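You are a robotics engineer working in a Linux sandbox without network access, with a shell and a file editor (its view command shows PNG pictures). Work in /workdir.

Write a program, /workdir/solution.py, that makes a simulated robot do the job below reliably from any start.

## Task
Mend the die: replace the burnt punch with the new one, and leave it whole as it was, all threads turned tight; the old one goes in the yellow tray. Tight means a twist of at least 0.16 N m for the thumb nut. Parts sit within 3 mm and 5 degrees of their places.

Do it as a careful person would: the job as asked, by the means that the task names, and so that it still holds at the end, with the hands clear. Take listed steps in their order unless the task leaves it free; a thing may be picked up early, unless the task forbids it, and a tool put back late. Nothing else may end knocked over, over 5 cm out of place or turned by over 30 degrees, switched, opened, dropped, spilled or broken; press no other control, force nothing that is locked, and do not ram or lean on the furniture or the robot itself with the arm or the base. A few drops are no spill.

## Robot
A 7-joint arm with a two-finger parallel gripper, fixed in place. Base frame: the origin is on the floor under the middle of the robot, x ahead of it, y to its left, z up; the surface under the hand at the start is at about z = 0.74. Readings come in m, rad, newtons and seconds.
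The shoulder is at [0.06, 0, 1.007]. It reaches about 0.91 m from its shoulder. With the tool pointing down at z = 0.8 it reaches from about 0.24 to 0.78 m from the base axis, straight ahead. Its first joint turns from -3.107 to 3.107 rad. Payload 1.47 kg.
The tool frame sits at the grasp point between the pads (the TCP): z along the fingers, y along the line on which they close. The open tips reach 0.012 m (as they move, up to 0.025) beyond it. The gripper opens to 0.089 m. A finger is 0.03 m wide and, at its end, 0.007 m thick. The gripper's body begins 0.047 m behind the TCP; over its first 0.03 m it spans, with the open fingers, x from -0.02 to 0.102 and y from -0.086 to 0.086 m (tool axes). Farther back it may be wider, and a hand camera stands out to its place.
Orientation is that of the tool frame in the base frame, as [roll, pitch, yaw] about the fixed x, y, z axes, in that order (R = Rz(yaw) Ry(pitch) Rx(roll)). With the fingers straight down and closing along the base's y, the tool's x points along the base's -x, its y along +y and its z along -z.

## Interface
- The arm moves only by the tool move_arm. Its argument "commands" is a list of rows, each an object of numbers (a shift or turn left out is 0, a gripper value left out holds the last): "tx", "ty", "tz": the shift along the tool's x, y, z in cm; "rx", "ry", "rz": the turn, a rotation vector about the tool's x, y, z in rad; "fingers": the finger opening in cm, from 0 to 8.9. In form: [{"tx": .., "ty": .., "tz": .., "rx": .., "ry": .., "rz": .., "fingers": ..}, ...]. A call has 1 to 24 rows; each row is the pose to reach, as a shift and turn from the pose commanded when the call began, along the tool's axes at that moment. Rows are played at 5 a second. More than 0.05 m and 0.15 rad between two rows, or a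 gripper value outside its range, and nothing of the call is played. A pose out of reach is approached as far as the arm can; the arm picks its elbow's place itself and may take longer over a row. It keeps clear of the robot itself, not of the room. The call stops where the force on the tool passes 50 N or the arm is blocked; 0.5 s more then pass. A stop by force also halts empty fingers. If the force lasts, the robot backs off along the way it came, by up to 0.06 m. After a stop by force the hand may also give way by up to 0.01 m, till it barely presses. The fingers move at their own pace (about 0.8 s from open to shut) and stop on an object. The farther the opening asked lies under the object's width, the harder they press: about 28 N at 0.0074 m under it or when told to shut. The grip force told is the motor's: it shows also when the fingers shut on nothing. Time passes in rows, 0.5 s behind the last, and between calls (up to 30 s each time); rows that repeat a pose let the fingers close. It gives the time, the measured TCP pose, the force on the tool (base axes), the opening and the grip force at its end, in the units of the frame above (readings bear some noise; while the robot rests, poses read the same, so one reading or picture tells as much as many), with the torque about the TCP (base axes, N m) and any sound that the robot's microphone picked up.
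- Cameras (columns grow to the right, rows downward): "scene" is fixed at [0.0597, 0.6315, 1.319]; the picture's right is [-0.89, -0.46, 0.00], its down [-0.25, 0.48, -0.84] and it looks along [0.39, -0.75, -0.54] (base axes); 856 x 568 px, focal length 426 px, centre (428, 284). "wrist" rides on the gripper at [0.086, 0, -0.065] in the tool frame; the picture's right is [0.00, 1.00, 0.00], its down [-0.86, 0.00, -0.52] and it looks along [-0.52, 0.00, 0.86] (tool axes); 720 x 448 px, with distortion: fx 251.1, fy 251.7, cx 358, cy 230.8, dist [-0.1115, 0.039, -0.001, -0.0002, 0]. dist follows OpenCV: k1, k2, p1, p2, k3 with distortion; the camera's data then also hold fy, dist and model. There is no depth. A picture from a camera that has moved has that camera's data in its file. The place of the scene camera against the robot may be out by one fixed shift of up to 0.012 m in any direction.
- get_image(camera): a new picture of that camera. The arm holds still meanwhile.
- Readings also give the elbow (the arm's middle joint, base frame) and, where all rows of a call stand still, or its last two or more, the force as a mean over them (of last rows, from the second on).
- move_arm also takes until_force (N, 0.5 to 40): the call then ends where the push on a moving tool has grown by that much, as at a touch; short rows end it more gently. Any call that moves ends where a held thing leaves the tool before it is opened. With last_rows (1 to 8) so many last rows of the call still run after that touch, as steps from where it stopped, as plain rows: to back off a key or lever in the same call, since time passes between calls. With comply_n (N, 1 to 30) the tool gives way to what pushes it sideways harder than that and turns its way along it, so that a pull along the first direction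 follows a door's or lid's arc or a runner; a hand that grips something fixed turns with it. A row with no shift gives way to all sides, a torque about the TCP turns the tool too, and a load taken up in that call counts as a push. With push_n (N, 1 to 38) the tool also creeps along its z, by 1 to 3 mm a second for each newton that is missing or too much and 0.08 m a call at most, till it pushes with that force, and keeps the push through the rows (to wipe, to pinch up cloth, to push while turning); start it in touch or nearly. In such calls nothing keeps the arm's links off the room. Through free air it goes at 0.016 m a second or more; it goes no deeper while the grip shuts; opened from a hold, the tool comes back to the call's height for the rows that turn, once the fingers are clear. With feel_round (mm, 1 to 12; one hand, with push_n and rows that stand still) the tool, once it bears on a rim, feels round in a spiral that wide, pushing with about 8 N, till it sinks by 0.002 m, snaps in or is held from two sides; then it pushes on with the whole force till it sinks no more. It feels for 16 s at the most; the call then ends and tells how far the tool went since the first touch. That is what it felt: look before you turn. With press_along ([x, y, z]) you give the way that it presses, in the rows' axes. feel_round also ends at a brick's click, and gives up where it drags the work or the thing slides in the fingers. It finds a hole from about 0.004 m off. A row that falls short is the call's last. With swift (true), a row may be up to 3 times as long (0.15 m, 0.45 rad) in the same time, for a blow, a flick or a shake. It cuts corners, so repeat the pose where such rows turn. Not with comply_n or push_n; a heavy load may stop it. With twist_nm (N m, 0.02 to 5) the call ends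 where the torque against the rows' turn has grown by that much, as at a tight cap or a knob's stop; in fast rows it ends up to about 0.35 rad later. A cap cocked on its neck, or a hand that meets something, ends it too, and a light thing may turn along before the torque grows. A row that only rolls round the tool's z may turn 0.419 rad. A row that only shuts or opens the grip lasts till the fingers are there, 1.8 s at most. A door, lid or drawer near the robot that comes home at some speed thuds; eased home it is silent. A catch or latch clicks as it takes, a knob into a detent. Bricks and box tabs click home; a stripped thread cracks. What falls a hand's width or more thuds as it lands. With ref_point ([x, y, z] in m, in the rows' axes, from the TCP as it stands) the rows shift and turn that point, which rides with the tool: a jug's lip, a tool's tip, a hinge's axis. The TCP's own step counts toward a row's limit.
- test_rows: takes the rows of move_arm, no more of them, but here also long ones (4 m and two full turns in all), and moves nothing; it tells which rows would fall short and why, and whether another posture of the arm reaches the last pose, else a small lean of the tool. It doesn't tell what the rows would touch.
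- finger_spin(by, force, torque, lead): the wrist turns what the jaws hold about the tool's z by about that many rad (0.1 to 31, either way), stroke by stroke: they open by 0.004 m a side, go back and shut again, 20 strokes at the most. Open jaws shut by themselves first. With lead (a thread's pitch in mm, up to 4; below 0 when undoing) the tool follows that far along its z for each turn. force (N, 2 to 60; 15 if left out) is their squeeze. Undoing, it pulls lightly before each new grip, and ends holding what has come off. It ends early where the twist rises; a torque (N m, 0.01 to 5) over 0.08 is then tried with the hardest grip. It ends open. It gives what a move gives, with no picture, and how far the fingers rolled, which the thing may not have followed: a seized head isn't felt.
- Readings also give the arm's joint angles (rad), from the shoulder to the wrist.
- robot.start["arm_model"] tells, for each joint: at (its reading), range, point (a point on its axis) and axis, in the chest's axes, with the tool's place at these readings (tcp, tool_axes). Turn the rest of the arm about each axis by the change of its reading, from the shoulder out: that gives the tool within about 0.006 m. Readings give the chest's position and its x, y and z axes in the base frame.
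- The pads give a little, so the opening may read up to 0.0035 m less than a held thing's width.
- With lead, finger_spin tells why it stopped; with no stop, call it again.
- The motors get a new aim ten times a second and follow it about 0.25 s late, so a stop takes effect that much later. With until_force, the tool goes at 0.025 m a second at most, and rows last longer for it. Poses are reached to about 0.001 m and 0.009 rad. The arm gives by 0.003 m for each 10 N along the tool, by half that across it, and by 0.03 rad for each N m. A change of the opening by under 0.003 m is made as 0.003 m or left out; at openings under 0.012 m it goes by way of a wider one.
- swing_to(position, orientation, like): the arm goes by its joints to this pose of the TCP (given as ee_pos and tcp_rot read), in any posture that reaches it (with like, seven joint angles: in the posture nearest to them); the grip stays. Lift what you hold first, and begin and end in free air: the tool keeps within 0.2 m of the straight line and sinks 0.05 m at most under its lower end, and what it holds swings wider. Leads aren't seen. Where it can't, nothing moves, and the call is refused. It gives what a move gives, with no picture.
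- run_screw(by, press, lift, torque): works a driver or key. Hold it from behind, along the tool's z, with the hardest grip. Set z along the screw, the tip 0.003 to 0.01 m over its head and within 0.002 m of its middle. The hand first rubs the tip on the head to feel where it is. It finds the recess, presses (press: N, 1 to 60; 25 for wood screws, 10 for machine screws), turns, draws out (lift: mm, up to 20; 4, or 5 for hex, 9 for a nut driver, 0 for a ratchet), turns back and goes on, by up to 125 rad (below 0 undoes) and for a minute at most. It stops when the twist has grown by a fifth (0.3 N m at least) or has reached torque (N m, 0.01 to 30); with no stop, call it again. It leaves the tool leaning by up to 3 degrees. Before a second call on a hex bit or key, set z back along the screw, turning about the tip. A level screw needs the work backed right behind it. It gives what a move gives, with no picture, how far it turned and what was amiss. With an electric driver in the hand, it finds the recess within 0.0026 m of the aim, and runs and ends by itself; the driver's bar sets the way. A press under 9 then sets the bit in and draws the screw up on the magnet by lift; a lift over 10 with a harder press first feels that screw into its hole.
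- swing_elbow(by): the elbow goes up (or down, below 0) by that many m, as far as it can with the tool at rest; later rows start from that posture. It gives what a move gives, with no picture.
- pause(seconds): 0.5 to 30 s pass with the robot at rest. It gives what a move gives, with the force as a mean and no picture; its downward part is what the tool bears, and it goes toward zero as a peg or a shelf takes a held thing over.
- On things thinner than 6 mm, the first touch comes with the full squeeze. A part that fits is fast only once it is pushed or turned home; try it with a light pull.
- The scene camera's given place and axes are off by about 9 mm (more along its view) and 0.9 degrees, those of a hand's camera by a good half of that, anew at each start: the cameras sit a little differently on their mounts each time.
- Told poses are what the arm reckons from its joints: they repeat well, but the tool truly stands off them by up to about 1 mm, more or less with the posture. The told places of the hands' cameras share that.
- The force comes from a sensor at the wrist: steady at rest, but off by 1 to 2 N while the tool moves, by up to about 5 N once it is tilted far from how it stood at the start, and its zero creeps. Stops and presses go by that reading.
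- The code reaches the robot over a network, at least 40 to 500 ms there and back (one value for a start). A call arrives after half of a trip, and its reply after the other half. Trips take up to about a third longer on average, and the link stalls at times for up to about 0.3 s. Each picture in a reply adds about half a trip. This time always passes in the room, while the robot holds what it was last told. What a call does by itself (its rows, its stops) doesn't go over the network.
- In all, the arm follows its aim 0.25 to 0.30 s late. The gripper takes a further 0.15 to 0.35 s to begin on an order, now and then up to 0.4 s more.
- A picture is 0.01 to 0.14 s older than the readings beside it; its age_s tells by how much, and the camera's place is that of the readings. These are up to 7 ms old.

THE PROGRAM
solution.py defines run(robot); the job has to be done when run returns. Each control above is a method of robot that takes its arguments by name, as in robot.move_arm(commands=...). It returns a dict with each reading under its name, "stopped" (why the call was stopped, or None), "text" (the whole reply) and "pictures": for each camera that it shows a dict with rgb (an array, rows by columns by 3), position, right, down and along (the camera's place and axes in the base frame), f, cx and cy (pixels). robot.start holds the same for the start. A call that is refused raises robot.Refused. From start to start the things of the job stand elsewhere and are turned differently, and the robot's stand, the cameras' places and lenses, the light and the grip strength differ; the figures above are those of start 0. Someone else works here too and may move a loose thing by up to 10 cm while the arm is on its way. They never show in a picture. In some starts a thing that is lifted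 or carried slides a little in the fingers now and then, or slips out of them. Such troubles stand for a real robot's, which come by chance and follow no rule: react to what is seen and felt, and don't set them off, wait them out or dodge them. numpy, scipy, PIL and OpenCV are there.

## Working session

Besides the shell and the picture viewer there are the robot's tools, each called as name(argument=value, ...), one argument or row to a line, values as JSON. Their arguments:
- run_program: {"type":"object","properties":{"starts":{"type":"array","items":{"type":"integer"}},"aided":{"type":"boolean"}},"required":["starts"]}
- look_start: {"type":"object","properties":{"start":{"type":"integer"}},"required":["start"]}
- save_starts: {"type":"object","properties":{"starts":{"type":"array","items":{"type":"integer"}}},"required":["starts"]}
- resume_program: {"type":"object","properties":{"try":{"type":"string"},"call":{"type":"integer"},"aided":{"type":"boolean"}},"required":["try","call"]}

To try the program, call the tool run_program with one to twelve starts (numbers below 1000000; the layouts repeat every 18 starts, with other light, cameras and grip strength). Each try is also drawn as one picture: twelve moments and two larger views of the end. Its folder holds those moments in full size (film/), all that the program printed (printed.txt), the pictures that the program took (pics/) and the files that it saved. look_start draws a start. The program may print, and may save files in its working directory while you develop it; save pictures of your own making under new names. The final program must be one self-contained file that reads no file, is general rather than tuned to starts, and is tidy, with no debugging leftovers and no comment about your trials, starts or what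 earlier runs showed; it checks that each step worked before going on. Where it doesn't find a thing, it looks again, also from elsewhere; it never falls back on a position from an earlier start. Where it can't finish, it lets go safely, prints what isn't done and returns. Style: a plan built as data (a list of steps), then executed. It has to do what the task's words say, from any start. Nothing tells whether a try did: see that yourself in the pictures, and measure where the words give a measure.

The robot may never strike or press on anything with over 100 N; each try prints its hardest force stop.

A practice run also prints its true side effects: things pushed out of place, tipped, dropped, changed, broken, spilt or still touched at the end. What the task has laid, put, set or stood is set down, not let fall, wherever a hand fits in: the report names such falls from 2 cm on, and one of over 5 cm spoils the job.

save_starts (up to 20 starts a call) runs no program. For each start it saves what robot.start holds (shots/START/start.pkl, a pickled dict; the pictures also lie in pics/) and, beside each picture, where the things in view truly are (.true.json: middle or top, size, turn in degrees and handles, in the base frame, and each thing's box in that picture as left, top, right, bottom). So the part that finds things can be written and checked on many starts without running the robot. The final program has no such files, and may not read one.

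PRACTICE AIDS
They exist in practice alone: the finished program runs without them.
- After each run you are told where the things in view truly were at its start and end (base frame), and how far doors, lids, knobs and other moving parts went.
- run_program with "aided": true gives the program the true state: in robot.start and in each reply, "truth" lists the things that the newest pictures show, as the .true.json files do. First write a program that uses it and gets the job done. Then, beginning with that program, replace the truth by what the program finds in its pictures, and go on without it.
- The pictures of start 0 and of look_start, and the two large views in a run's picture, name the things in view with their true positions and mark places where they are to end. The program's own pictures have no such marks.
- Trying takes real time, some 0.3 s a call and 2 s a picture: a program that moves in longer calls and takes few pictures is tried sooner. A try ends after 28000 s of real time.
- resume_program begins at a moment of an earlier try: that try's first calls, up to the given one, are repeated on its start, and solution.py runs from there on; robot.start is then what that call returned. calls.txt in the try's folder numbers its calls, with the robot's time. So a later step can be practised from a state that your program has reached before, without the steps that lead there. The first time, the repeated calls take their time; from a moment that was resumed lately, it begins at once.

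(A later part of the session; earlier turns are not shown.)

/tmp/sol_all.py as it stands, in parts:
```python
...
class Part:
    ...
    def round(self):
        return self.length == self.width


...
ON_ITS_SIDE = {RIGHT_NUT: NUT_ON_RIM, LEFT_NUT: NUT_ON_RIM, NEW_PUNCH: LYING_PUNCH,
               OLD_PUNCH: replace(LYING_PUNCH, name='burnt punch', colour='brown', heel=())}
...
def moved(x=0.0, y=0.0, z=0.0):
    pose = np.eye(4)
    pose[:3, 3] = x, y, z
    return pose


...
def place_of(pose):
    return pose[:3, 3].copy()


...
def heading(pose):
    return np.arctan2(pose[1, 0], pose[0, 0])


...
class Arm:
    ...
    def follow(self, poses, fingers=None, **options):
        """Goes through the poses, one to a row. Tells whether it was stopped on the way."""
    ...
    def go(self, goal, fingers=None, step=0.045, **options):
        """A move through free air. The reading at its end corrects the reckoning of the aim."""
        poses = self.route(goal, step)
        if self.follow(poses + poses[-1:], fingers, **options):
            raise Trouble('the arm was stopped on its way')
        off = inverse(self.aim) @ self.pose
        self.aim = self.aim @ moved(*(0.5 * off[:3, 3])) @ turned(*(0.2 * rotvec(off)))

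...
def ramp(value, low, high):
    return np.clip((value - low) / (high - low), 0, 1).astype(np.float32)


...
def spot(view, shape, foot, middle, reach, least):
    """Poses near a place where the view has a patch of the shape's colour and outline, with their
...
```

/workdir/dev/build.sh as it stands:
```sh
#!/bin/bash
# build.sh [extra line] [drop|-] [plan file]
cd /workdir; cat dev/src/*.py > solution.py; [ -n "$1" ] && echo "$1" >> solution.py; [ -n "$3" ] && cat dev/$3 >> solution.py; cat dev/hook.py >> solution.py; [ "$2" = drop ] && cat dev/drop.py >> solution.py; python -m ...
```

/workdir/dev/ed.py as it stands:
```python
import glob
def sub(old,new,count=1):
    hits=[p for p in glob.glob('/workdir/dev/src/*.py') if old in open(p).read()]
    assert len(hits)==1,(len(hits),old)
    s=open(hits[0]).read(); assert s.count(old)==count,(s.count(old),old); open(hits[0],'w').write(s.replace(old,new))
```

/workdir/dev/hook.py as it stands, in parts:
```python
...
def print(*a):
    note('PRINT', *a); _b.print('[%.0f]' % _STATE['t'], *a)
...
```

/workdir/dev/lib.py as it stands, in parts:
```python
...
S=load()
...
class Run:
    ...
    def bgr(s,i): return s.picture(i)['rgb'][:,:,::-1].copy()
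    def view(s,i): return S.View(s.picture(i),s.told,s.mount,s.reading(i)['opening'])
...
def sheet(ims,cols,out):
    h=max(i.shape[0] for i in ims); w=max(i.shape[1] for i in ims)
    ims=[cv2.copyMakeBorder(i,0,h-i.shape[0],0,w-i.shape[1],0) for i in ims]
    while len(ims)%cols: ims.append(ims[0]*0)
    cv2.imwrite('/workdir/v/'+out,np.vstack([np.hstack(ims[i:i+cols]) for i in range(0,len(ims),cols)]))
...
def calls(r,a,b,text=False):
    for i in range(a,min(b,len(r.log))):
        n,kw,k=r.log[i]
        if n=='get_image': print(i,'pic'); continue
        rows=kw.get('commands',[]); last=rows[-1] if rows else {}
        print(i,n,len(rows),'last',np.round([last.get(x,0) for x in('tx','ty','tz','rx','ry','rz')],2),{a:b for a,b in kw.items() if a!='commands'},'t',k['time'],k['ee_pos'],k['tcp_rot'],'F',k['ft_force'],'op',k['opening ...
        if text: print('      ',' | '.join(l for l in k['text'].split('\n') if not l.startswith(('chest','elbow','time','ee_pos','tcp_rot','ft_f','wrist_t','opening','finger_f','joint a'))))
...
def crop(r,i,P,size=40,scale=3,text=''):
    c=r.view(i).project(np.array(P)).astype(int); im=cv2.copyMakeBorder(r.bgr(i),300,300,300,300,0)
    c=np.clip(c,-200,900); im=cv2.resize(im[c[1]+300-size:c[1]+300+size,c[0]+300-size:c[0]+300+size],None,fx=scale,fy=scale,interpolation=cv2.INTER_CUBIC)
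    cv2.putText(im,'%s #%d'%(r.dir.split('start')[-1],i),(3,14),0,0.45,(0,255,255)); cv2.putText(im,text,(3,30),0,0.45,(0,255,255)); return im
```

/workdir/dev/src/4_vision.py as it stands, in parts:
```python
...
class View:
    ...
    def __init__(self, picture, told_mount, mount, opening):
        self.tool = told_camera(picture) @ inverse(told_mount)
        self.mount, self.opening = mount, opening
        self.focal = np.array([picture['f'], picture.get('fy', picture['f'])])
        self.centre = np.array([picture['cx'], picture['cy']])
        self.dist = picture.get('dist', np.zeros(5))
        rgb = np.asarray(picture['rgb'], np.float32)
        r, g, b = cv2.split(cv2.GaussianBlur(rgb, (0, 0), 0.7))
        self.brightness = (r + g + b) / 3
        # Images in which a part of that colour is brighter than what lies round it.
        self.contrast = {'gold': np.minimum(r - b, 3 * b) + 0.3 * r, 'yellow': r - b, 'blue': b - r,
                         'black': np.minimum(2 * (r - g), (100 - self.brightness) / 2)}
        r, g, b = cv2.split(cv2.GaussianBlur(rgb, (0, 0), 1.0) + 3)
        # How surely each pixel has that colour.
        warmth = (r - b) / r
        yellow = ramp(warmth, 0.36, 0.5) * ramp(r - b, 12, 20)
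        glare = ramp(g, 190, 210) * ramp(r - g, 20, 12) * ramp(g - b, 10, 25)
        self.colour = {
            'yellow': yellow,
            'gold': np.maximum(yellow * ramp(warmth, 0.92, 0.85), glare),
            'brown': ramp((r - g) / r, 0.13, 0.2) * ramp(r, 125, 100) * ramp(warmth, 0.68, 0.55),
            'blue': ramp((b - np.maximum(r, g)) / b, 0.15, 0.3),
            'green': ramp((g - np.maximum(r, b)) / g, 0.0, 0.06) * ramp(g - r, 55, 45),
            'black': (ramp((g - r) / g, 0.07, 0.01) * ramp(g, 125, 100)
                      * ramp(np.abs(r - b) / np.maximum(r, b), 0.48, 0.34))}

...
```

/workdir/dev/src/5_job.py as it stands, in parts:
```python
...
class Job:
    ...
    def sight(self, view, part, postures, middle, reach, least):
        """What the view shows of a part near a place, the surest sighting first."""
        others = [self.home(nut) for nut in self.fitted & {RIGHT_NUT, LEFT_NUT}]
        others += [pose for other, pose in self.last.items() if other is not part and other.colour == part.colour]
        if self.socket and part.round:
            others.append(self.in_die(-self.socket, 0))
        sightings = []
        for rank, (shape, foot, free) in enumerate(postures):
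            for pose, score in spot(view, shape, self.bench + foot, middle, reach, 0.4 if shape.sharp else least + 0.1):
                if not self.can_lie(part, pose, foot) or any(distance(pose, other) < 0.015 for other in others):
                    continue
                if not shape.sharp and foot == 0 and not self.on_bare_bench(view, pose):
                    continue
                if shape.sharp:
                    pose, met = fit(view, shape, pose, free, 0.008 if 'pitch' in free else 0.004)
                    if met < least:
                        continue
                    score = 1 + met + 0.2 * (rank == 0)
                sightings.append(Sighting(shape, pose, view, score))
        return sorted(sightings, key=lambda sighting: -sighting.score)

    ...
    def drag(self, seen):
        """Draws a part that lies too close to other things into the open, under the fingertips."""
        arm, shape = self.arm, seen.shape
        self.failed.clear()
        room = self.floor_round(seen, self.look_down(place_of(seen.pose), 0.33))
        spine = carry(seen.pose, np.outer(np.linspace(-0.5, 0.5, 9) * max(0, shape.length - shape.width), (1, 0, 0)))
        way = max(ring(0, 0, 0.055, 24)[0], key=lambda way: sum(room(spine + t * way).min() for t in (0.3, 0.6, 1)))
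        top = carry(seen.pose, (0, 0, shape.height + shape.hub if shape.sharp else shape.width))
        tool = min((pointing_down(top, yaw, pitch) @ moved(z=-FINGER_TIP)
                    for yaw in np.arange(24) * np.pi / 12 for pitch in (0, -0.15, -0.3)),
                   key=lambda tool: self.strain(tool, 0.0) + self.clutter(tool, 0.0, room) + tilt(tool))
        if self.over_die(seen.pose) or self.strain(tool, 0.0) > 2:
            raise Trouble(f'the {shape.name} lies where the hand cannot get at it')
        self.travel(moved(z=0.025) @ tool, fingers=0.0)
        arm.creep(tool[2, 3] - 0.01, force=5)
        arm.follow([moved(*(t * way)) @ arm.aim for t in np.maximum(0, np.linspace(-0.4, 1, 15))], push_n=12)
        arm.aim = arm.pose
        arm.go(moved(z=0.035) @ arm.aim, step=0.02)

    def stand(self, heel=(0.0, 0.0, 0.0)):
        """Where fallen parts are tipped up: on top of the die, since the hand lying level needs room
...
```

```bash
cd /workdir/dev; cat > t.py <<'E'
from lib import *
r=Run('024_start13'); calls(r,208,213,True)
r=Run('024_start7'); calls(r,276,280,True);  calls(r,289,292,True)
E
python t.py | cut -c1-420
```

```text
208 move_arm 18 last [ 8.52 -0.36 12.7  -0.21 -0.05 -1.8 ] {} t 443.1 [0.5554, 0.5199, 0.9426] [3.066, 0.164, 2.608] F [0.0, 0.2, -0.5] op 0.0 [0.681, 0.983, 0.471, 0.714, -0.55, 1.421, -1.613] 
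       joints allow a turn about the tool's z of: [4.887, -1.396]
209 move_arm 10 last [ 2.17 -0.95 12.92  0.07  0.02 -0.01] {'until_force': 10} t 449.2 [0.557, 0.5197, 0.8111] [3.138, 0.154, 2.62] F [0.1, 0.3, -0.2] op 0.0 [0.682, 1.145, 0.431, 0.777, -0.569, 1.272, -1.581] 
       joints allow a turn about the tool's z of: [4.887, -1.571]
210 move_arm 18 last [ 0.53 -0.    3.46  0.    0.    0.  ] {'until_force': 5} t 452.9 [0.5568, 0.52, 0.7861] [3.138, 0.154, 2.62] F [-0.3, 0.5, 0.8] op 0.0 [0.681, 1.176, 0.422, 0.792, -0.574, 1.227, -1.571] stopped in row 15: the force on the tool changed by as much 
       joints allow a turn about the tool's z of: [4.887, -1.571] | stopped in row 15: the force on the tool changed by as much as was asked; the commanded pose now lies on the row's line, as far along as the tool got
211 move_arm 15 last [ 5.25  1.43 -0.8   0.    0.    0.  ] {'push_n': 12} t 456.6 [0.5247, 0.558, 0.7858] [3.129, 0.164, 2.615] F [2.2, -2.7, 13.4] op 0.0 [0.785, 1.239, 0.408, 0.667, -0.572, 1.276, -1.522] 
       joints allow a turn about the tool's z of: [4.712, -1.571]
212 move_arm 4 last [-0.57  0.04 -3.45 -0.02 -0.    0.  ] {} t 458.1 [0.5198, 0.5581, 0.8078] [3.129, 0.154, 2.613] F [0.2, 0.3, -0.4] op 0.0 [0.778, 1.189, 0.417, 0.7, -0.56, 1.3, -1.52] 
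       joints allow a turn about the tool's z of: [4.887, -1.571]
276 move_arm 10 last [ 0.01  0.   13.11 -0.    0.   -0.  ] {'until_force': 10} t 610.4 [0.6738, -0.271, 0.8122] [-3.141, 0.005, 0.26] F [0.3, -0.7, 0.2] op 0.0 [-0.155, 0.918, -0.424, 1.187, 0.368, 1.114, -0.852] 
       joints allow a turn about the tool's z of: [4.189, -2.443]
277 move_arm 18 last [ 0.   0.   3.5  0.  -0.   0. ] {'until_force': 5} t 613.0 [0.6746, -0.2713, 0.8006] [3.14, 0.002, 0.26] F [0.3, -0.8, 0.7] op 0.0 [-0.159, 0.934, -0.415, 1.194, 0.374, 1.087, -0.855] stopped in row 10: the force on the tool changed by as much 
       joints allow a turn about the tool's z of: [4.189, -2.443] | stopped in row 10: the force on the tool changed by as much as was asked; the commanded pose now lies on the row's line, as far along as the tool got
278 move_arm 15 last [-0.  -5.5  0.   0.  -0.   0. ] {'push_n': 12} t 616.6 [0.6597, -0.2179, 0.7726] [3.14, 0.002, 0.26] F [0.1, -0.3, 0.2] op 0.0 [-0.049, 0.846, -0.405, 1.438, 0.374, 0.934, -0.815] 
       joints allow a turn about the tool's z of: [4.189, -2.793]
279 move_arm 4 last [-0.01  0.01 -3.5  -0.    0.   -0.  ] {} t 618.0 [0.6591, -0.2182, 0.8084] [3.14, 0.002, 0.26] F [0.1, -0.4, 0.1] op 0.0 [-0.044, 0.787, -0.419, 1.431, 0.347, 0.997, -0.803] 
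       joints allow a turn about the tool's z of: [4.189, -2.793]
289 move_arm 18 last [-0.    0.    3.49  0.   -0.   -0.  ] {'until_force': 5} t 646.2 [0.6788, -0.2728, 0.7884] [-3.136, -0.002, 0.262] F [-0.1, -0.2, 1.1] op 0.0 [-0.169, 0.97, -0.412, 1.162, 0.389, 1.084, -0.862] stopped in row 16: the force on the tool changed by as much 
       joints allow a turn about the tool's z of: [4.189, -2.443] | stopped in row 16: the force on the tool changed by as much as was asked; the commanded pose now lies on the row's line, as far along as the tool got
290 move_arm 15 last [ 0.   -5.5   0.01  0.   -0.   -0.  ] {'push_n': 12} t 649.8 [0.667, -0.2246, 0.7883] [3.128, -0.003, 0.26] F [1.4, -3.9, 11.1] op 0.0 [-0.051, 0.848, -0.422, 1.393, 0.37, 0.969, -0.812] 
       joints allow a turn about the tool's z of: [4.189, -2.793]
291 move_arm 4 last [ 0.01  0.05 -3.5  -0.   -0.   -0.  ] {} t 651.2 [0.6643, -0.2202, 0.8137] [3.141, 0.003, 0.262] F [0.2, -0.1, 0.1] op 0.0 [-0.047, 0.805, -0.426, 1.388, 0.351, 1.028, -0.803] 
       joints allow a turn about the tool's z of: [4.189, -2.793]
```

```bash
cd /workdir/dev; python - <<'E'
from ed import sub
sub("""        warmth = (r - b) / r
""","""        warmth, orange = (r - b) / r, (r - g) / np.maximum(r - b, 1)
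""")
sub("np.maximum(yellow * ramp(warmth, 0.92, 0.85), glare)","np.maximum(yellow * ramp(warmth, 0.92, 0.85) * ramp(orange, 0.58, 0.48), glare)")
sub("0.4 if shape.sharp else least + 0.1)","0.4 if shape.sharp else 1.25 * least)")
sub("for pitch in (0, -0.15, -0.3)),","for pitch in np.arange(-0.3, 0.61, 0.15)),")
sub("""        arm.aim = arm.pose
        arm.go(moved(z=0.035) @ arm.aim, step=0.02)

    def stand""","""        arm.follow([moved(z=z) @ arm.aim for z in (0.015, 0.03, 0.045, 0.045)])
        arm.aim = arm.pose      # a push leaves the commanded pose unknown

    def stand""")
E
grep -n "push_n" -B3 -A4 src/5_job.py; ./build.sh "DROP_SEED=2; DROP_ROWS=(8,36); DROP_CHANCE={'burnt':1.0,'new punch':1.0}" drop
```

```text
405-            raise Trouble(f'the {shape.name} lies where the hand cannot get at it')
406-        self.travel(moved(z=0.025) @ tool, fingers=0.0)
407-        arm.creep(tool[2, 3] - 0.01, force=5)
408:        arm.follow([moved(*(t * way)) @ arm.aim for t in np.maximum(0, np.linspace(-0.4, 1, 15))], push_n=12)
409-        arm.follow([moved(z=z) @ arm.aim for z in (0.015, 0.03, 0.045, 0.045)])
410-        arm.aim = arm.pose      # a push leaves the commanded pose unknown
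411-
412-    def stand(self, heel=(0.0, 0.0, 0.0)):
1406 solution.py
```

run_program(
  starts=[5,7,12,10,14,3],
  aided=true,
)

```text
start 5: the program ran to its end; ended at 731 s after 305 calls; force stops 0; side effects: worn punch was dropped, not set down; picture: runs/025_start5/film.png
truly, at the start (base frame, m): flange pilot middle [0.601, -0.403, 0.775], turned -135.0 degrees; punch plate middle [0.601, -0.403, 0.832], turned -135.0 degrees; black backing bar middle [0.601, -0.403, 0.862], turned -135.0 degrees; blue top plate middle [0.601, -0.403, 0.874], turned -135.0 degrees; silver punch middle [0.633, -0.371, 0.828], turned -135.0 degrees; new punch middle [0.546, -0.592, 0.769], turned 6.0 degrees; die anvil middle [0.633, -0.371, 0.771], turned -135.0 degrees; die spring middle [0.663, -0.341, 0.797], turned -135.0 degrees; die anvil middle [0.568, -0.436, 0.771], turned -135.0 degrees; die spring middle [0.539, -0.465, 0.797], turned -135.0 degrees; thumb nut middle [0.663, -0.341, 0.891], turned -135.0 degrees; thumb nut middle [0.539, -0.465, 0.891], turned -135.0 degrees; burnt punch middle [0.568, -0.436, 0.828], turned -135.0 degrees; yellow tray top [0.726, -0.206, 0.744], turned -128.0 degrees; tape measure middle [0.304, -0.417, 0.773], turned -136.0 degrees; green solenoid valve middle [0.258, -0.647, 0.765], turned -133.0 degrees
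truly, at the end (base frame, m): flange pilot middle [0.601, -0.403, 0.775], turned -135.0 degrees; punch plate middle [0.601, -0.403, 0.832], turned -135.0 degrees; black backing bar middle [0.501, -0.303, 0.745], turned -136.0 degrees; blue top plate middle [0.438, -0.241, 0.747], turned -135.0 degrees; silver punch middle [0.634, -0.371, 0.828], turned -135.0 degrees; new punch middle [0.546, -0.592, 0.769], turned 6.0 degrees; die anvil middle [0.633, -0.371, 0.771], turned -135.0 degrees; die spring middle [0.663, -0.341, 0.797], turned -135.0 degrees; die anvil middle [0.568, -0.436, 0.771], turned -135.0 degrees; die spring middle [0.539, -0.465, 0.797], turned -135.0 degrees; thumb nut middle [0.608, -0.171, 0.749], turned 72.0 degrees; thumb nut middle [0.658, -0.106, 0.749], turned 100.0 degrees; burnt punch middle [0.475, -0.351, 0.757], turned 89.0 degrees; yellow tray top [0.726, -0.206, 0.744], turned -128.0 degrees; tape measure middle [0.304, -0.417, 0.773], turned -136.0 degrees; yellow tray middle [0.726, -0.206, 0.757], turned -128.0 degrees
[447] put the burnt punch in the tray: the burnt punch slipped out of the fingers
[522] put the burnt punch in the tray: the burnt punch is not where it was
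[562] put the burnt punch in the tray: the burnt punch is not where it was
[604] put the burnt punch in the tray: the fingers did not close on the burnt punch
[634] put the burnt punch in the tray: the burnt punch is not where it was
[664] put the burnt punch in the tray: the burnt punch is not where it was
[693] put the burnt punch in the tray: the burnt punch is not where it was
[727] put the burnt punch in the tray: the burnt punch is not where it was
[727] Not done: put the burnt punch in the tray; put the new punch in; put the backing bar back; put the top plate back; start the left thumb nut; turn the left thumb nut tight; start the right thumb nut; turn the right thumb nut tight; see that the burnt punch is still in the tray.

start 7: the program ran to its end; ended at 1002 s after 458 calls; force stops 0; side effects: none; picture: runs/025_start7/film.png
truly, at the start (base frame, m): flange pilot middle [0.66, 0.14, 0.775], turned -90.0 degrees; punch plate middle [0.66, 0.14, 0.832], turned -90.0 degrees; black backing bar middle [0.66, 0.14, 0.862], turned -90.0 degrees; blue top plate middle [0.66, 0.14, 0.874], turned -90.0 degrees; silver punch middle [0.66, 0.186, 0.828], turned -90.0 degrees; new punch middle [0.549, -0.085, 0.769], turned 109.0 degrees; die anvil middle [0.66, 0.186, 0.771], turned -90.0 degrees; die spring middle [0.66, 0.228, 0.797], turned -90.0 degrees; die anvil middle [0.66, 0.094, 0.771], turned -90.0 degrees; die spring middle [0.66, 0.052, 0.797], turned -90.0 degrees; thumb nut middle [0.66, 0.228, 0.891], turned -90.0 degrees; thumb nut middle [0.66, 0.052, 0.891], turned -90.0 degrees; burnt punch middle [0.66, 0.094, 0.828], turned -90.0 degrees; yellow tray top [0.691, 0.388, 0.744], turned -92.0 degrees
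truly, at the end (base frame, m): flange pilot middle [0.66, 0.14, 0.775], turned -90.0 degrees; punch plate middle [0.66, 0.14, 0.832], turned -90.0 degrees; black backing bar middle [0.66, 0.14, 0.862], turned -90.0 degrees; blue top plate middle [0.66, 0.14, 0.874], turned -90.0 degrees; silver punch middle [0.66, 0.186, 0.828], turned -90.0 degrees; new punch middle [0.661, 0.095, 0.828], turned -169.0 degrees; die anvil middle [0.66, 0.186, 0.771], turned -90.0 degrees; die spring middle [0.66, 0.228, 0.797], turned -90.0 degrees; die anvil middle [0.66, 0.094, 0.771], turned -90.0 degrees; die spring middle [0.66, 0.052, 0.797], turned -90.0 degrees; thumb nut middle [0.66, 0.228, 0.891], turned -117.0 degrees; thumb nut middle [0.66, 0.052, 0.891], turned -38.0 degrees; burnt punch middle [0.679, 0.389, 0.773], turned -114.0 degrees; yellow tray top [0.691, 0.388, 0.744], turned -92.0 degrees; yellow tray middle [0.691, 0.388, 0.757], turned -92.0 degrees; leaflet middle [0.884, 0.111, 0.873], turned -86.0 degrees
[411] put the burnt punch in the tray: the burnt punch slipped out of the fingers
[452] put the new punch in: the new punch slipped out of the fingers
[1000] The die is mended.

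start 12: the program ran to its end; ended at 1258 s after 500 calls; force stops 0; side effects: none; picture: runs/025_start12/film.png
truly, at the start (base frame, m): flange pilot middle [0.61, 0.09, 0.775], turned -90.0 degrees; punch plate middle [0.61, 0.09, 0.832], turned -90.0 degrees; black backing bar middle [0.61, 0.09, 0.862], turned -90.0 degrees; blue top plate middle [0.61, 0.09, 0.874], turned -90.0 degrees; silver punch middle [0.61, 0.136, 0.828], turned -90.0 degrees; new punch middle [0.482, 0.154, 0.769], turned 135.0 degrees; die anvil middle [0.61, 0.136, 0.771], turned -90.0 degrees; die spring middle [0.61, 0.178, 0.797], turned -90.0 degrees; die anvil middle [0.61, 0.044, 0.771], turned -90.0 degrees; die spring middle [0.61, 0.002, 0.797], turned -90.0 degrees; thumb nut middle [0.61, 0.178, 0.891], turned -90.0 degrees; thumb nut middle [0.61, 0.002, 0.891], turned -90.0 degrees; burnt punch middle [0.61, 0.044, 0.828], turned -90.0 degrees; yellow tray top [0.543, 0.329, 0.744], turned -86.0 degrees; yellow tray middle [0.543, 0.329, 0.757], turned -86.0 degrees
truly, at the end (base frame, m): flange pilot middle [0.61, 0.09, 0.775], turned -90.0 degrees; punch plate middle [0.61, 0.091, 0.832], turned -90.0 degrees; black backing bar middle [0.61, 0.09, 0.862], turned -90.0 degrees; blue top plate middle [0.61, 0.09, 0.874], turned -90.0 degrees; silver punch middle [0.61, 0.136, 0.828], turned -90.0 degrees; new punch middle [0.61, 0.044, 0.828], turned 114.0 degrees; die anvil middle [0.61, 0.136, 0.771], turned -90.0 degrees; die spring middle [0.61, 0.178, 0.797], turned -90.0 degrees; die anvil middle [0.61, 0.044, 0.771], turned -90.0 degrees; die spring middle [0.61, 0.002, 0.797], turned -90.0 degrees; thumb nut middle [0.61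, 0.178, 0.891], turned -105.0 degrees; thumb nut middle [0.61, 0.002, 0.891], turned -21.0 degrees; burnt punch middle [0.542, 0.329, 0.773], turned -62.0 degrees; yellow tray top [0.543, 0.329, 0.744], turned -86.0 degrees; yellow tray middle [0.543, 0.329, 0.757], turned -86.0 degrees
[483] put the burnt punch in the tray: the burnt punch slipped out of the fingers
[593] put the new punch in: the new punch slipped out of the fingers
[1254] The die is mended.

start 10: the program ran to its end; ended at 1293 s after 544 calls; force stops 0; side effects: worn punch was dropped, not set down; picture: runs/025_start10/film.png
truly, at the start (base frame, m): flange pilot middle [0.71, 0.14, 0.775], turned -90.0 degrees; punch plate middle [0.71, 0.14, 0.832], turned -90.0 degrees; black backing bar middle [0.71, 0.14, 0.862], turned -90.0 degrees; blue top plate middle [0.71, 0.14, 0.874], turned -90.0 degrees; silver punch middle [0.71, 0.186, 0.828], turned -90.0 degrees; new punch middle [0.78, -0.094, 0.769], turned -168.0 degrees; die anvil middle [0.71, 0.186, 0.771], turned -90.0 degrees; die spring middle [0.71, 0.228, 0.797], turned -90.0 degrees; die anvil middle [0.71, 0.094, 0.771], turned -90.0 degrees; die spring middle [0.71, 0.052, 0.797], turned -90.0 degrees; thumb nut middle [0.71, 0.228, 0.891], turned -90.0 degrees; thumb nut middle [0.71, 0.052, 0.891], turned -90.0 degrees; burnt punch middle [0.71, 0.094, 0.828], turned -90.0 degrees; yellow tray top [0.702, 0.407, 0.744], turned -62.0 degrees; tape measure middle [0.51, -0.08, 0.773], turned -91.0 degrees; green solenoid valve middle [0.64, -0.275, 0.765], turned -88.0 degrees
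truly, at the end (base frame, m): flange pilot middle [0.71, 0.14, 0.775], turned -90.0 degrees; punch plate middle [0.71, 0.14, 0.832], turned -90.0 degrees; black backing bar middle [0.71, 0.14, 0.862], turned -90.0 degrees; blue top plate middle [0.71, 0.14, 0.874], turned -90.0 degrees; silver punch middle [0.71, 0.186, 0.828], turned -90.0 degrees; new punch middle [0.71, 0.094, 0.828], turned 55.0 degrees; die anvil middle [0.71, 0.186, 0.771], turned -90.0 degrees; die spring middle [0.71, 0.228, 0.797], turned -90.0 degrees; die anvil middle [0.71, 0.094, 0.771], turned -90.0 degrees; die spring middle [0.71, 0.052, 0.797], turned -90.0 degrees; thumb nut middle [0.71, 0.228, 0.891], turned -92.0 degrees; thumb nut middle [0.71, 0.052, 0.891], turned -114.0 degrees; burnt punch middle [0.692, 0.401, 0.773], turned -131.0 degrees; yellow tray top [0.702, 0.407, 0.744], turned -62.0 degrees; yellow tray middle [0.702, 0.407, 0.757], turned -62.0 degrees; leaflet middle [0.941, 0.181, 0.873], turned -96.0 degrees
[325] take off the left thumb nut: the left thumb nut slipped out of the fingers
[452] put the burnt punch in the tray: the burnt punch slipped out of the fingers
[496] put the new punch in: the new punch slipped out of the fingers
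[630] put the new punch in: the new punch slipped out of the fingers
[802] put the backing bar back: the backing bar is not where it was
[1290] The die is mended.

start 14: the program ran to its end; ended at 1048 s after 458 calls; force stops 0; side effects: none; picture: runs/025_start14/film.png
truly, at the start (base frame, m): flange pilot middle [0.601, -0.403, 0.775], turned -135.0 degrees; punch plate middle [0.601, -0.403, 0.832], turned -135.0 degrees; black backing bar middle [0.601, -0.403, 0.862], turned -135.0 degrees; blue top plate middle [0.601, -0.403, 0.874], turned -135.0 degrees; silver punch middle [0.633, -0.371, 0.828], turned -135.0 degrees; new punch middle [0.495, -0.576, 0.769], turned -31.0 degrees; die anvil middle [0.633, -0.371, 0.771], turned -135.0 degrees; die spring middle [0.663, -0.341, 0.797], turned -135.0 degrees; die anvil middle [0.568, -0.436, 0.771], turned -135.0 degrees; die spring middle [0.539, -0.465, 0.797], turned -135.0 degrees; thumb nut middle [0.663, -0.341, 0.891], turned -135.0 degrees; thumb nut middle [0.539, -0.465, 0.891], turned -135.0 degrees; burnt punch middle [0.568, -0.436, 0.828], turned -135.0 degrees; yellow tray top [0.797, -0.203, 0.744], turned -132.0 degrees; tape measure middle [0.304, -0.417, 0.773], turned -136.0 degrees
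truly, at the end (base frame, m): flange pilot middle [0.601, -0.403, 0.775], turned -135.0 degrees; punch plate middle [0.601, -0.403, 0.832], turned -135.0 degrees; black backing bar middle [0.601, -0.403, 0.862], turned -135.0 degrees; blue top plate middle [0.601, -0.404, 0.874], turned -135.0 degrees; silver punch middle [0.633, -0.37, 0.828], turned -136.0 degrees; new punch middle [0.569, -0.436, 0.828], turned 69.0 degrees; die anvil middle [0.633, -0.371, 0.771], turned -135.0 degrees; die spring middle [0.663, -0.341, 0.797], turned -135.0 degrees; die anvil middle [0.568, -0.436, 0.771], turned -135.0 degrees; die spring middle [0.539, -0.465, 0.797], turned -135.0 degrees; thumb nut middle [0.663, -0.341, 0.891], turned -147.0 degrees; thumb nut middle [0.539, -0.465, 0.891], turned -73.0 degrees; burnt punch middle [0.788, -0.195, 0.773], turned -62.0 degrees; yellow tray top [0.797, -0.203, 0.744], turned -132.0 degrees; yellow tray middle [0.797, -0.203, 0.757], turned -132.0 degrees; leaflet middle [0.855, -0.501, 0.873], turned -135.0 degrees
[420] put the burnt punch in the tray: the burnt punch slipped out of the fingers
[524] put the new punch in: the new punch slipped out of the fingers
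[1046] The die is mended.

start 3: the program ran to its end; ended at 1008 s after 463 calls; force stops 0; side effects: none; picture: runs/025_start3/film.png
truly, at the start (base frame, m): flange pilot middle [0.66, 0.19, 0.775], turned -90.0 degrees; punch plate middle [0.66, 0.19, 0.832], turned -90.0 degrees; black backing bar middle [0.66, 0.19, 0.862], turned -90.0 degrees; blue top plate middle [0.66, 0.19, 0.874], turned -90.0 degrees; silver punch middle [0.66, 0.236, 0.828], turned -90.0 degrees; new punch middle [0.539, -0.019, 0.769], turned -37.0 degrees; die anvil middle [0.66, 0.236, 0.771], turned -90.0 degrees; die spring middle [0.66, 0.278, 0.797], turned -90.0 degrees; die anvil middle [0.66, 0.144, 0.771], turned -90.0 degrees; die spring middle [0.66, 0.102, 0.797], turned -90.0 degrees; thumb nut middle [0.66, 0.278, 0.891], turned -90.0 degrees; thumb nut middle [0.66, 0.102, 0.891], turned -90.0 degrees; burnt punch middle [0.66, 0.144, 0.828], turned -90.0 degrees; yellow tray top [0.598, 0.428, 0.744], turned -97.0 degrees; tape measure middle [0.46, -0.03, 0.773], turned -91.0 degrees
truly, at the end (base frame, m): flange pilot middle [0.66, 0.19, 0.775], turned -90.0 degrees; punch plate middle [0.66, 0.19, 0.832], turned -90.0 degrees; black backing bar middle [0.661, 0.19, 0.862], turned -90.0 degrees; blue top plate middle [0.66, 0.19, 0.874], turned -90.0 degrees; die spring middle [0.66, 0.278, 0.797], turned -90.0 degrees; die spring middle [0.66, 0.102, 0.797], turned -90.0 degrees; thumb nut middle [0.66, 0.278, 0.891], turned -97.0 degrees; thumb nut middle [0.66, 0.102, 0.891], turned -42.0 degrees; burnt punch middle [0.598, 0.428, 0.773], turned -73.0 degrees; yellow tray top [0.598, 0.428, 0.744], turned -97.0 degrees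; yellow tray middle [0.598, 0.428, 0.757], turned -97.0 degrees; leaflet middle [0.904, 0.294, 0.873], turned -91.0 degrees
[462] put the new punch in: the new punch slipped out of the fingers
[1005] The die is mended.
```

```bash
cd /workdir/runs;  for s in 5 10; do echo "#### $s"; sed -n '/== put the burnt/,/== put the backing/p' 025_start$s/notes.txt | grep -v "nut_is\|release\|sight\|yellow tray\|in_tray" | cut -c1-190 | head -32; done
```

```text
#### 5
[ 417 #183] == put the burnt punch in the tray
[ 422 #187]    best_hold <burnt punch [ 0.5687 -0.4358  0.8003]/[ 0.  0. 45.] 0.00> -> [ 0.5687 -0.4358  0.8683]/[180.   0.  45.] 
[ 447 #197] DROPPED burnt punch die frame [0.033 0.015 0.246] opening 0.0
[ 447 #197] PRINT put the burnt punch in the tray: the burnt punch slipped out of the fingers
[ 450 #199]       TRUE ['burnt punch [-0.04   0.127  0.017] tilt 105']
[ 462 #205]    find burnt punch -> <burnt punch(side) [ 0.4907 -0.3607  0.7413]/[  0.   0. -60.] 0.79> 
[ 462 #205]    best_hold <burnt punch(side) [ 0.4907 -0.3607  0.7413]/[  0.   0. -60.] 0.79> -> None 
[ 462 #205]    best_hold <burnt punch(side) [ 0.4907 -0.3607  0.7413]/[  0.   0. -60.] 0.79> -> None 
[ 487 #212]    drag <burnt punch(side) [ 0.4907 -0.3607  0.7413]/[  0.   0. -60.] 0.79> -> None 
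[ 494 #215]       TRUE ['burnt punch [-0.052  0.126  0.016] tilt 103']
[ 500 #217]    find burnt punch -> <burnt punch [ 0.4862 -0.3682  0.7413]/[0. 0. 0.] 0.78> 
[ 500 #217]    best_hold <burnt punch [ 0.4862 -0.3682  0.7413]/[0. 0. 0.] 0.78> -> [ 0.4862 -0.3682  0.8093]/[180.   0. 180.] 
[ 522 #221] PRINT put the burnt punch in the tray: the burnt punch is not where it was
[ 543 #231]    find burnt punch -> <burnt punch [ 0.4862 -0.3697  0.7413]/[0. 0. 0.] 0.77> 
[ 543 #231]    best_hold <burnt punch [ 0.4862 -0.3697  0.7413]/[0. 0. 0.] 0.77> -> [ 0.4862 -0.3697  0.8093]/[-180.    0.  105.] 
[ 562 #235] PRINT put the burnt punch in the tray: the burnt punch is not where it was
[ 581 #245]    find burnt punch -> <burnt punch [ 0.4862 -0.3697  0.7413]/[0. 0. 0.] 0.76> 
[ 581 #245]    best_hold <burnt punch [ 0.4862 -0.3697  0.7413]/[0. 0. 0.] 0.76> -> [ 0.4835 -0.3651  0.8116]/[180.  -17.2 -60. ] 
[ 604 #253] PRINT put the burnt punch in the tray: the fingers did not close on the burnt punch
[ 619 #262]    find burnt punch -> <burnt punch [ 0.4862 -0.3682  0.7413]/[0. 0. 0.] 0.78> 
[ 619 #262]    best_hold <burnt punch [ 0.4862 -0.3682  0.7413]/[0. 0. 0.] 0.78> -> [ 0.4862 -0.3682  0.8093]/[180.   0.  60.] 
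[ 634 #265] PRINT put the burnt punch in the tray: the burnt punch is not where it was
[ 652 #274]    find burnt punch -> <burnt punch [ 0.4862 -0.3682  0.7413]/[0. 0. 0.] 0.77> 
[ 652 #274]    best_hold <burnt punch [ 0.4862 -0.3682  0.7413]/[0. 0. 0.] 0.77> -> [ 0.4827 -0.3691  0.8107]/[180.  -11.5  15. ] 
[ 664 #277] PRINT put the burnt punch in the tray: the burnt punch is not where it was
[ 680 #286]    find burnt punch -> <burnt punch [ 0.4862 -0.3682  0.7413]/[0. 0. 0.] 0.77> 
[ 680 #286]    best_hold <burnt punch [ 0.4862 -0.3682  0.7413]/[0. 0. 0.] 0.77> -> [ 0.4862 -0.3682  0.8093]/[-180.    0. -135.] 
[ 693 #289] PRINT put the burnt punch in the tray: the burnt punch is not where it was
[ 711 #298]    find burnt punch -> <burnt punch [ 0.4862 -0.3682  0.7413]/[0. 0. 0.] 0.78> 
[ 711 #298]    best_hold <burnt punch [ 0.4862 -0.3682  0.7413]/[0. 0. 0.] 0.78> -> [ 0.4886 -0.3591  0.8124]/[-180.   -31.5 -105. ] 
[ 727 #304] PRINT put the burnt punch in the tray: the burnt punch is not where it was
[ 727 #304] PRINT Not done: put the burnt punch in the tray; put the new punch in; put the backing bar back; put the top plate back; start the left thumb nut; turn the left thumb nut tight; 
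#### 10
[ 422 #185] == put the burnt punch in the tray
[ 427 #189]    best_hold <burnt punch [0.7096 0.0938 0.7993]/[ 0.   0.  89.9] 0.00> -> [0.7096 0.0911 0.8682]/[180.   -8.6  89.9] 
[ 449 #198] HEARD ['heard: thud']
[ 452 #200] DROPPED burnt punch die frame [0.258 0.021 0.146] opening 0.0
[ 452 #200] PRINT put the burnt punch in the tray: the burnt punch slipped out of the fingers
[ 458 #205] == put the new punch in
[ 469 #209]    find new punch -> <new punch [ 0.7788 -0.0942  0.7403]/[0. 0. 0.] 2.20> 
[ 469 #209]    best_hold <new punch [ 0.7788 -0.0942  0.7403]/[0. 0. 0.] 2.20> -> [ 0.7775 -0.093   0.8086]/[180.   -5.7 -45. ] 
[ 492 #219] HEARD ['heard: thud']
[ 496 #221] DROPPED new punch die frame [-0.178 -0.049  0.246] opening 0.0
[ 496 #221] PRINT put the new punch in: the new punch slipped out of the fingers
[ 499 #223]       TRUE ['new punch [-0.254 -0.097  0.01 ] tilt 84']
[ 505 #225]    find new punch -> <new punch(side) [ 0.8169 -0.1287  0.7403]/[  0.   0. -52.] 0.99> 
[ 505 #225]    best_hold <new punch(side) [ 0.8169 -0.1287  0.7403]/[  0.   0. -52.] 0.99> -> None 
[ 505 #225]    best_hold <new punch(side) [ 0.8169 -0.1287  0.7403]/[  0.   0. -52.] 0.99> -> [ 0.8136 -0.1245  0.7691]/[180.  -17.2 -52. ] 
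[ 511 #227]    free_place new punch -> None {'right thumb nut': [0.25, 0.17], 'left thumb nut': [0.17, 0.16], 'top plate': [0.0, 0.23], 'backing bar': [0.0, 0.145], 'new punch': [-0.17, 0.13
[ 541 #239]    bring -> [ 0.5689 -0.0297  0.7695]/[180.  -17.1  -3.3] [-0.0032  0.      0.0296]/[180.  -17.1   0. ]
[ 552 #246]       TRUE ['new punch [-0.172  0.152  0.01 ] tilt 84']
[ 558 #248]    find new punch -> <new punch(side) [ 0.5745 -0.033   0.7403]/[ 0.  0. -4.] 1.00> 
[ 558 #248]    best_hold <new punch(side) [ 0.5745 -0.033   0.7403]/[ 0.  0. -4.] 1.00> -> None 
[ 558 #248]    best_hold <new punch(side) [ 0.5745 -0.033   0.7403]/[ 0.  0. -4.] 1.00> -> [ 0.5718 -0.0328  0.7677]/[180.   -8.6  -4. ] 
[ 562 #250]    free_place new punch -> None {'right thumb nut': [0.25, 0.17], 'left thumb nut': [0.17, 0.16], 'top plate': [0.0, 0.23], 'backing bar': [0.0, 0.145], 'new punch': [-0.17, 0.27
[ 591 #262]    bring -> [ 0.4374 -0.0297  0.7679]/[-180.    -8.5   -4.5] [-0.002   0.      0.0276]/[180.   -8.5   0. ]
[ 602 #269]       TRUE ['new punch [-0.168  0.287  0.01 ] tilt 84']
[ 607 #271]    find new punch -> <new punch(side) [ 0.441  -0.0284  0.7403]/[ 0.  0. -4.] 1.00> 
[ 607 #271]    best_hold <new punch(side) [ 0.441  -0.0284  0.7403]/[ 0.  0. -4.] 1.00> -> [ 0.4437 -0.0286  0.7677]/[180.    8.6  -4. ] 
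[ 630 #281] STOP stopped in row 7: the held thing left the tool; the commanded pose is now the measured one [0.6139, 0.0856, 0.9865]
[ 630 #281] HEARD ['heard: thud']
[ 630 #281] PRINT put the new punch in: the new punch slipped out of the fingers
[ 632 #283]       TRUE ['new punch [-0.239  0.166  0.01 ] tilt 84']
[ 647 #287]    find new punch -> <new punch(side) [ 0.5437 -0.1185  0.7403]/[  0.   0. -88.] 1.00> 
[ 647 #287]    best_hold <new punch(side) [ 0.5437 -0.1185  0.7403]/[  0.   0. -88.] 1.00> -> None 
```

```bash
cd /workdir/runs; sed -n '/#287/,/== put the backing/p' 025_start10/notes.txt | grep -v "nut_is\|release\|sight\|yellow tray\|in_tray" | cut -c1-190 | head -22; cd ../dev; cat > t.py <<'E'
from lib import *
r=Run('025_start5')
ims=[crop(r,i,(0.486,-0.366,0.76),70,3) for i in (204,216,220,230,251)]
r=Run('025_start10'); ims+=[crop(r,247,(0.5745,-0.033,0.75),140,1.5),crop(r,286,(0.5437,-0.1185,0.75),140,1.5)]
sheet(ims,4,'p.png')
E
python t.py
```

```text
[ 647 #287]    find new punch -> <new punch(side) [ 0.5437 -0.1185  0.7403]/[  0.   0. -88.] 1.00> 
[ 647 #287]    best_hold <new punch(side) [ 0.5437 -0.1185  0.7403]/[  0.   0. -88.] 1.00> -> None 
[ 647 #287]    best_hold <new punch(side) [ 0.5437 -0.1185  0.7403]/[  0.   0. -88.] 1.00> -> None 
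[ 670 #294]    drag <new punch(side) [ 0.5437 -0.1185  0.7403]/[  0.   0. -88.] 1.00> -> None 
[ 674 #297]       TRUE ['new punch [-0.289  0.159  0.01 ] tilt 84']
[ 679 #299]    find new punch -> <new punch(side) [ 0.5482 -0.168   0.7403]/[  0.   0. -92.] 1.00> 
[ 679 #299]    best_hold <new punch(side) [ 0.5482 -0.168   0.7403]/[  0.   0. -92.] 1.00> -> [ 0.5481 -0.1707  0.7677]/[180.    8.6 -92. ] 
[ 712 #310]    bring -> [0.7085 0.15   0.8672]/[-180.     8.4   13. ] [0.0012 0.     0.0281]/[180.    8.4   0. ]
[ 723 #315]    tip_up new punch(side) -> None [ 0.61  0.65 -0.47  2.22 -0.09 -0.99  0.32]
[ 734 #320]    find new punch -> <new punch [0.7055 0.15   0.8393]/[0. 0. 0.] 2.00> 
[ 734 #320]    best_hold <new punch [0.7055 0.15   0.8393]/[0. 0. 0.] 2.00> -> [0.7055 0.15   0.9073]/[180.   0.  15.] 
[ 757 #328]    bring -> [0.7096 0.0938 0.8676]/[180.   -0.2  89.9] [-0.0002  0.      0.0683]/[180.   -0.2   0. ]
[ 778 #337]    touch new punch -> 0.0001 
[ 778 #337] == put the backing bar backTraceback (most recent call last):
  File "/workdir/dev/t.py", line 3, in <module>
    ims=[crop(r,i,(0.486,-0.366,0.76),70,3) for i in (204,216,220,230,251)]
         ~~~~^^^^^^^^^^^^^^^^^^^^^^^^^^^^^^
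  File "/workdir/dev/lib.py", line 67, in crop
    c=r.view(i).project(np.array(P)).astype(int); im=cv2.copyMakeBorder(r.bgr(i),300,300,300,300,0)
      ~~~~~~^^^
  File "/workdir/dev/lib.py", line 36, in view
    def view(s,i): return S.View(s.picture(i),s.told,s.mount,s.reading(i)['opening'])
                                 ~~~~~~~~~^^^
  File "/workdir/dev/lib.py", line 34, in picture
    p=dict(s.log[i][2]['pictures']['wrist']); p['rgb']=cv2.imdecode(p['rgb'],1); return p
           ~~~~~~~~~~~~~~~~~~~~~~~^^^^^^^^^
KeyError: 'wrist'
```

View /workdir/v/p.png

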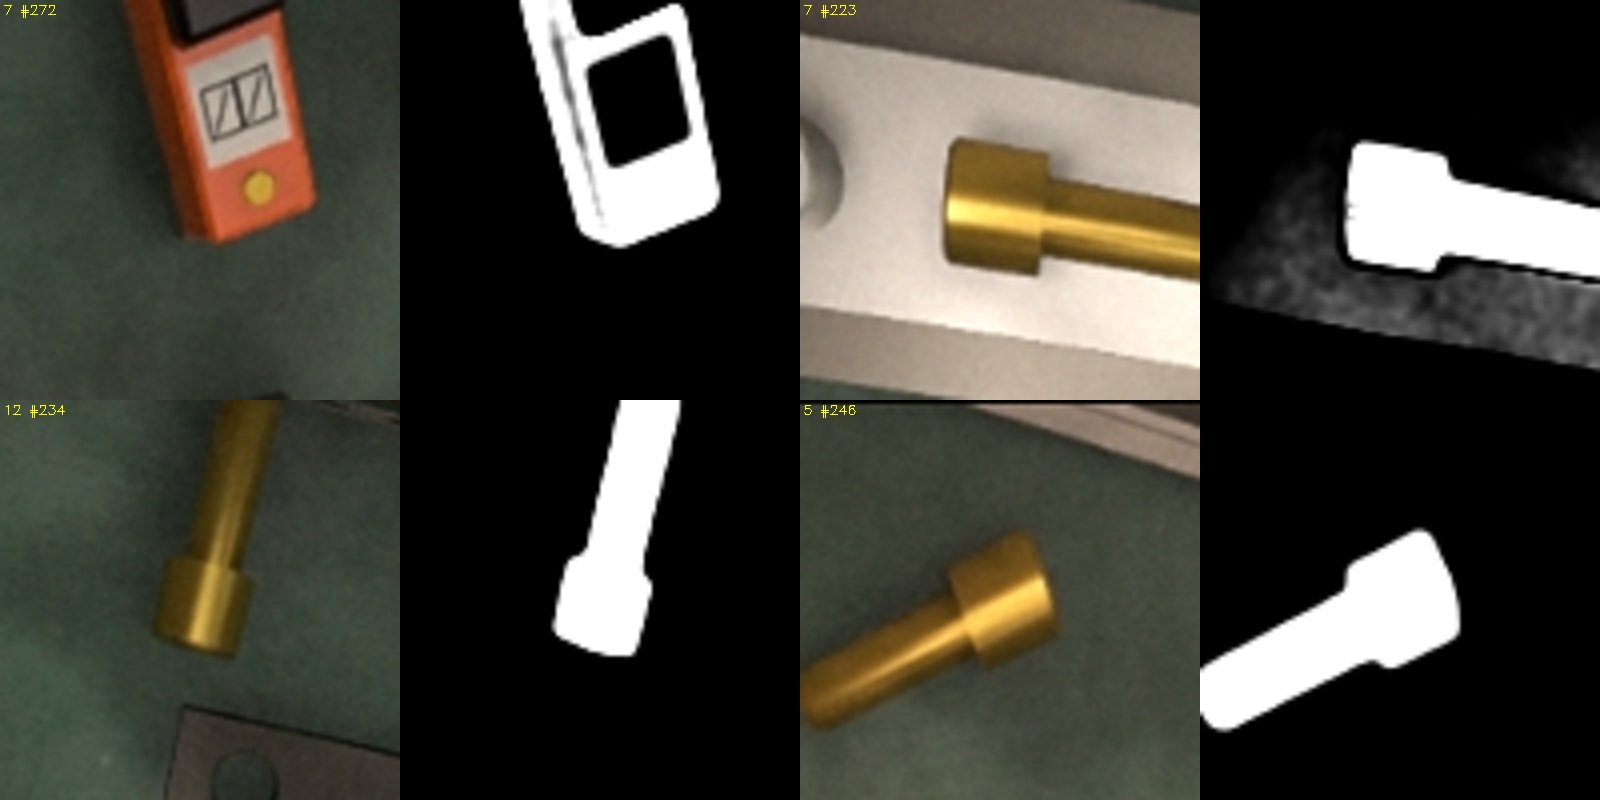

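```bash
cd /workdir/dev; cat > t.py <<'E'
from lib import *
r=Run('025_start5')
ims=[crop(r,i,(0.486,-0.366,0.76),70,3) for i in (204,216,220,230)]
r=Run('025_start10'); ims+=[crop(r,247,(0.5745,-0.033,0.75),140,1.5),crop(r,286,(0.5437,-0.1185,0.75),140,1.5)]
sheet(ims,4,'p.png')
E
python t.py
```

```text
(no output)
```

View /workdir/v/p.png

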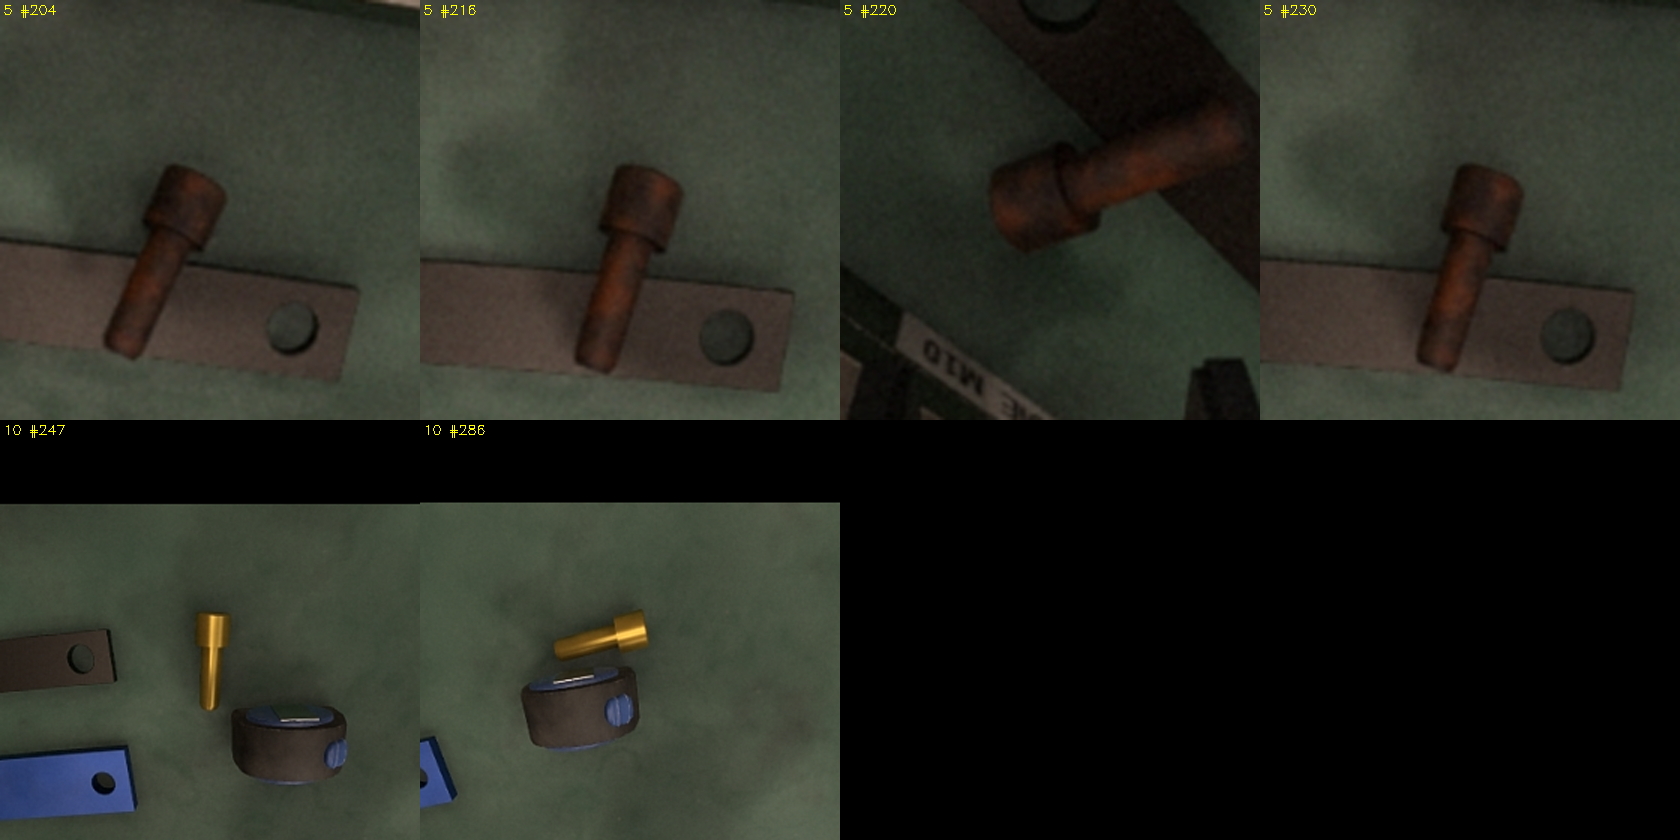

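```bash
cd /workdir/dev; cat > t.py <<'E'
from lib import *
r=Run('025_start5'); ims=[]
for i in (202,204,214,216,230):
    if not r.log[i][2].get('pictures'): print(i,'none'); continue
    v=r.view(i)
    for shape in (S.OLD_PUNCH,S.ON_ITS_SIDE[S.OLD_PUNCH]):
        print(i,shape.height,[(S.place_of(p)[:2].round(3).tolist(),round(np.degrees(S.heading(p))),round(float(s),2)) for p,s in S.spot(v,shape,r.bench,np.array([0.486,-0.366,0]),0.12,0.35)][:4])
    ims.append(cv2.cvtColor((v.colour['brown']*255).astype(np.uint8),cv2.COLOR_GRAY2BGR)[:300,200:520])
    im=r.bgr(i)
print([r.bgr(216)[y,x][::-1] for x,y in ((400,130),(300,125),(360,80))])
sheet(ims,5,'p.png')
E
python t.py
```

```text
202 0.058 [([0.513, -0.362], 0, 0.74), ([0.558, -0.452], 0, 0.41), ([0.558, -0.279], 0, 0.35)]
202 0.011 [([0.488, -0.36], -56, 0.75), ([0.468, -0.324], 116, 0.65), ([0.507, -0.31], 16, 0.38)]
204 0.058 [([0.495, -0.36], 0, 0.75), ([0.542, -0.277], 0, 0.5)]
204 0.011 [([0.49, -0.362], -60, 0.8), ([0.471, -0.326], 116, 0.73), ([0.54, -0.264], -124, 0.41)]
214 0.058 [([0.486, -0.368], 0, 0.77), ([0.538, -0.277], 0, 0.53)]
214 0.011 [([0.484, -0.372], -56, 0.71), ([0.462, -0.336], 120, 0.65), ([0.525, -0.28], -124, 0.48), ([0.496, -0.314], 32, 0.39)]
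216 0.058 [([0.486, -0.369], 0, 0.79), ([0.532, -0.279], 0, 0.51)]
216 0.011 [([0.486, -0.372], -52, 0.74), ([0.462, -0.336], 120, 0.68), ([0.525, -0.282], -148, 0.46), ([0.495, -0.312], 32, 0.37)]
230 0.058 [([0.486, -0.369], 0, 0.76), ([0.537, -0.279], 0, 0.57)]
230 0.011 [([0.486, -0.372], -52, 0.73), ([0.46, -0.337], 124, 0.68), ([0.54, -0.27], -148, 0.5), ([0.494, -0.31], 36, 0.36)]
[array([58, 47, 40], dtype=uint8), array([73, 59, 51], dtype=uint8), array([40, 31, 25], dtype=uint8)]
```

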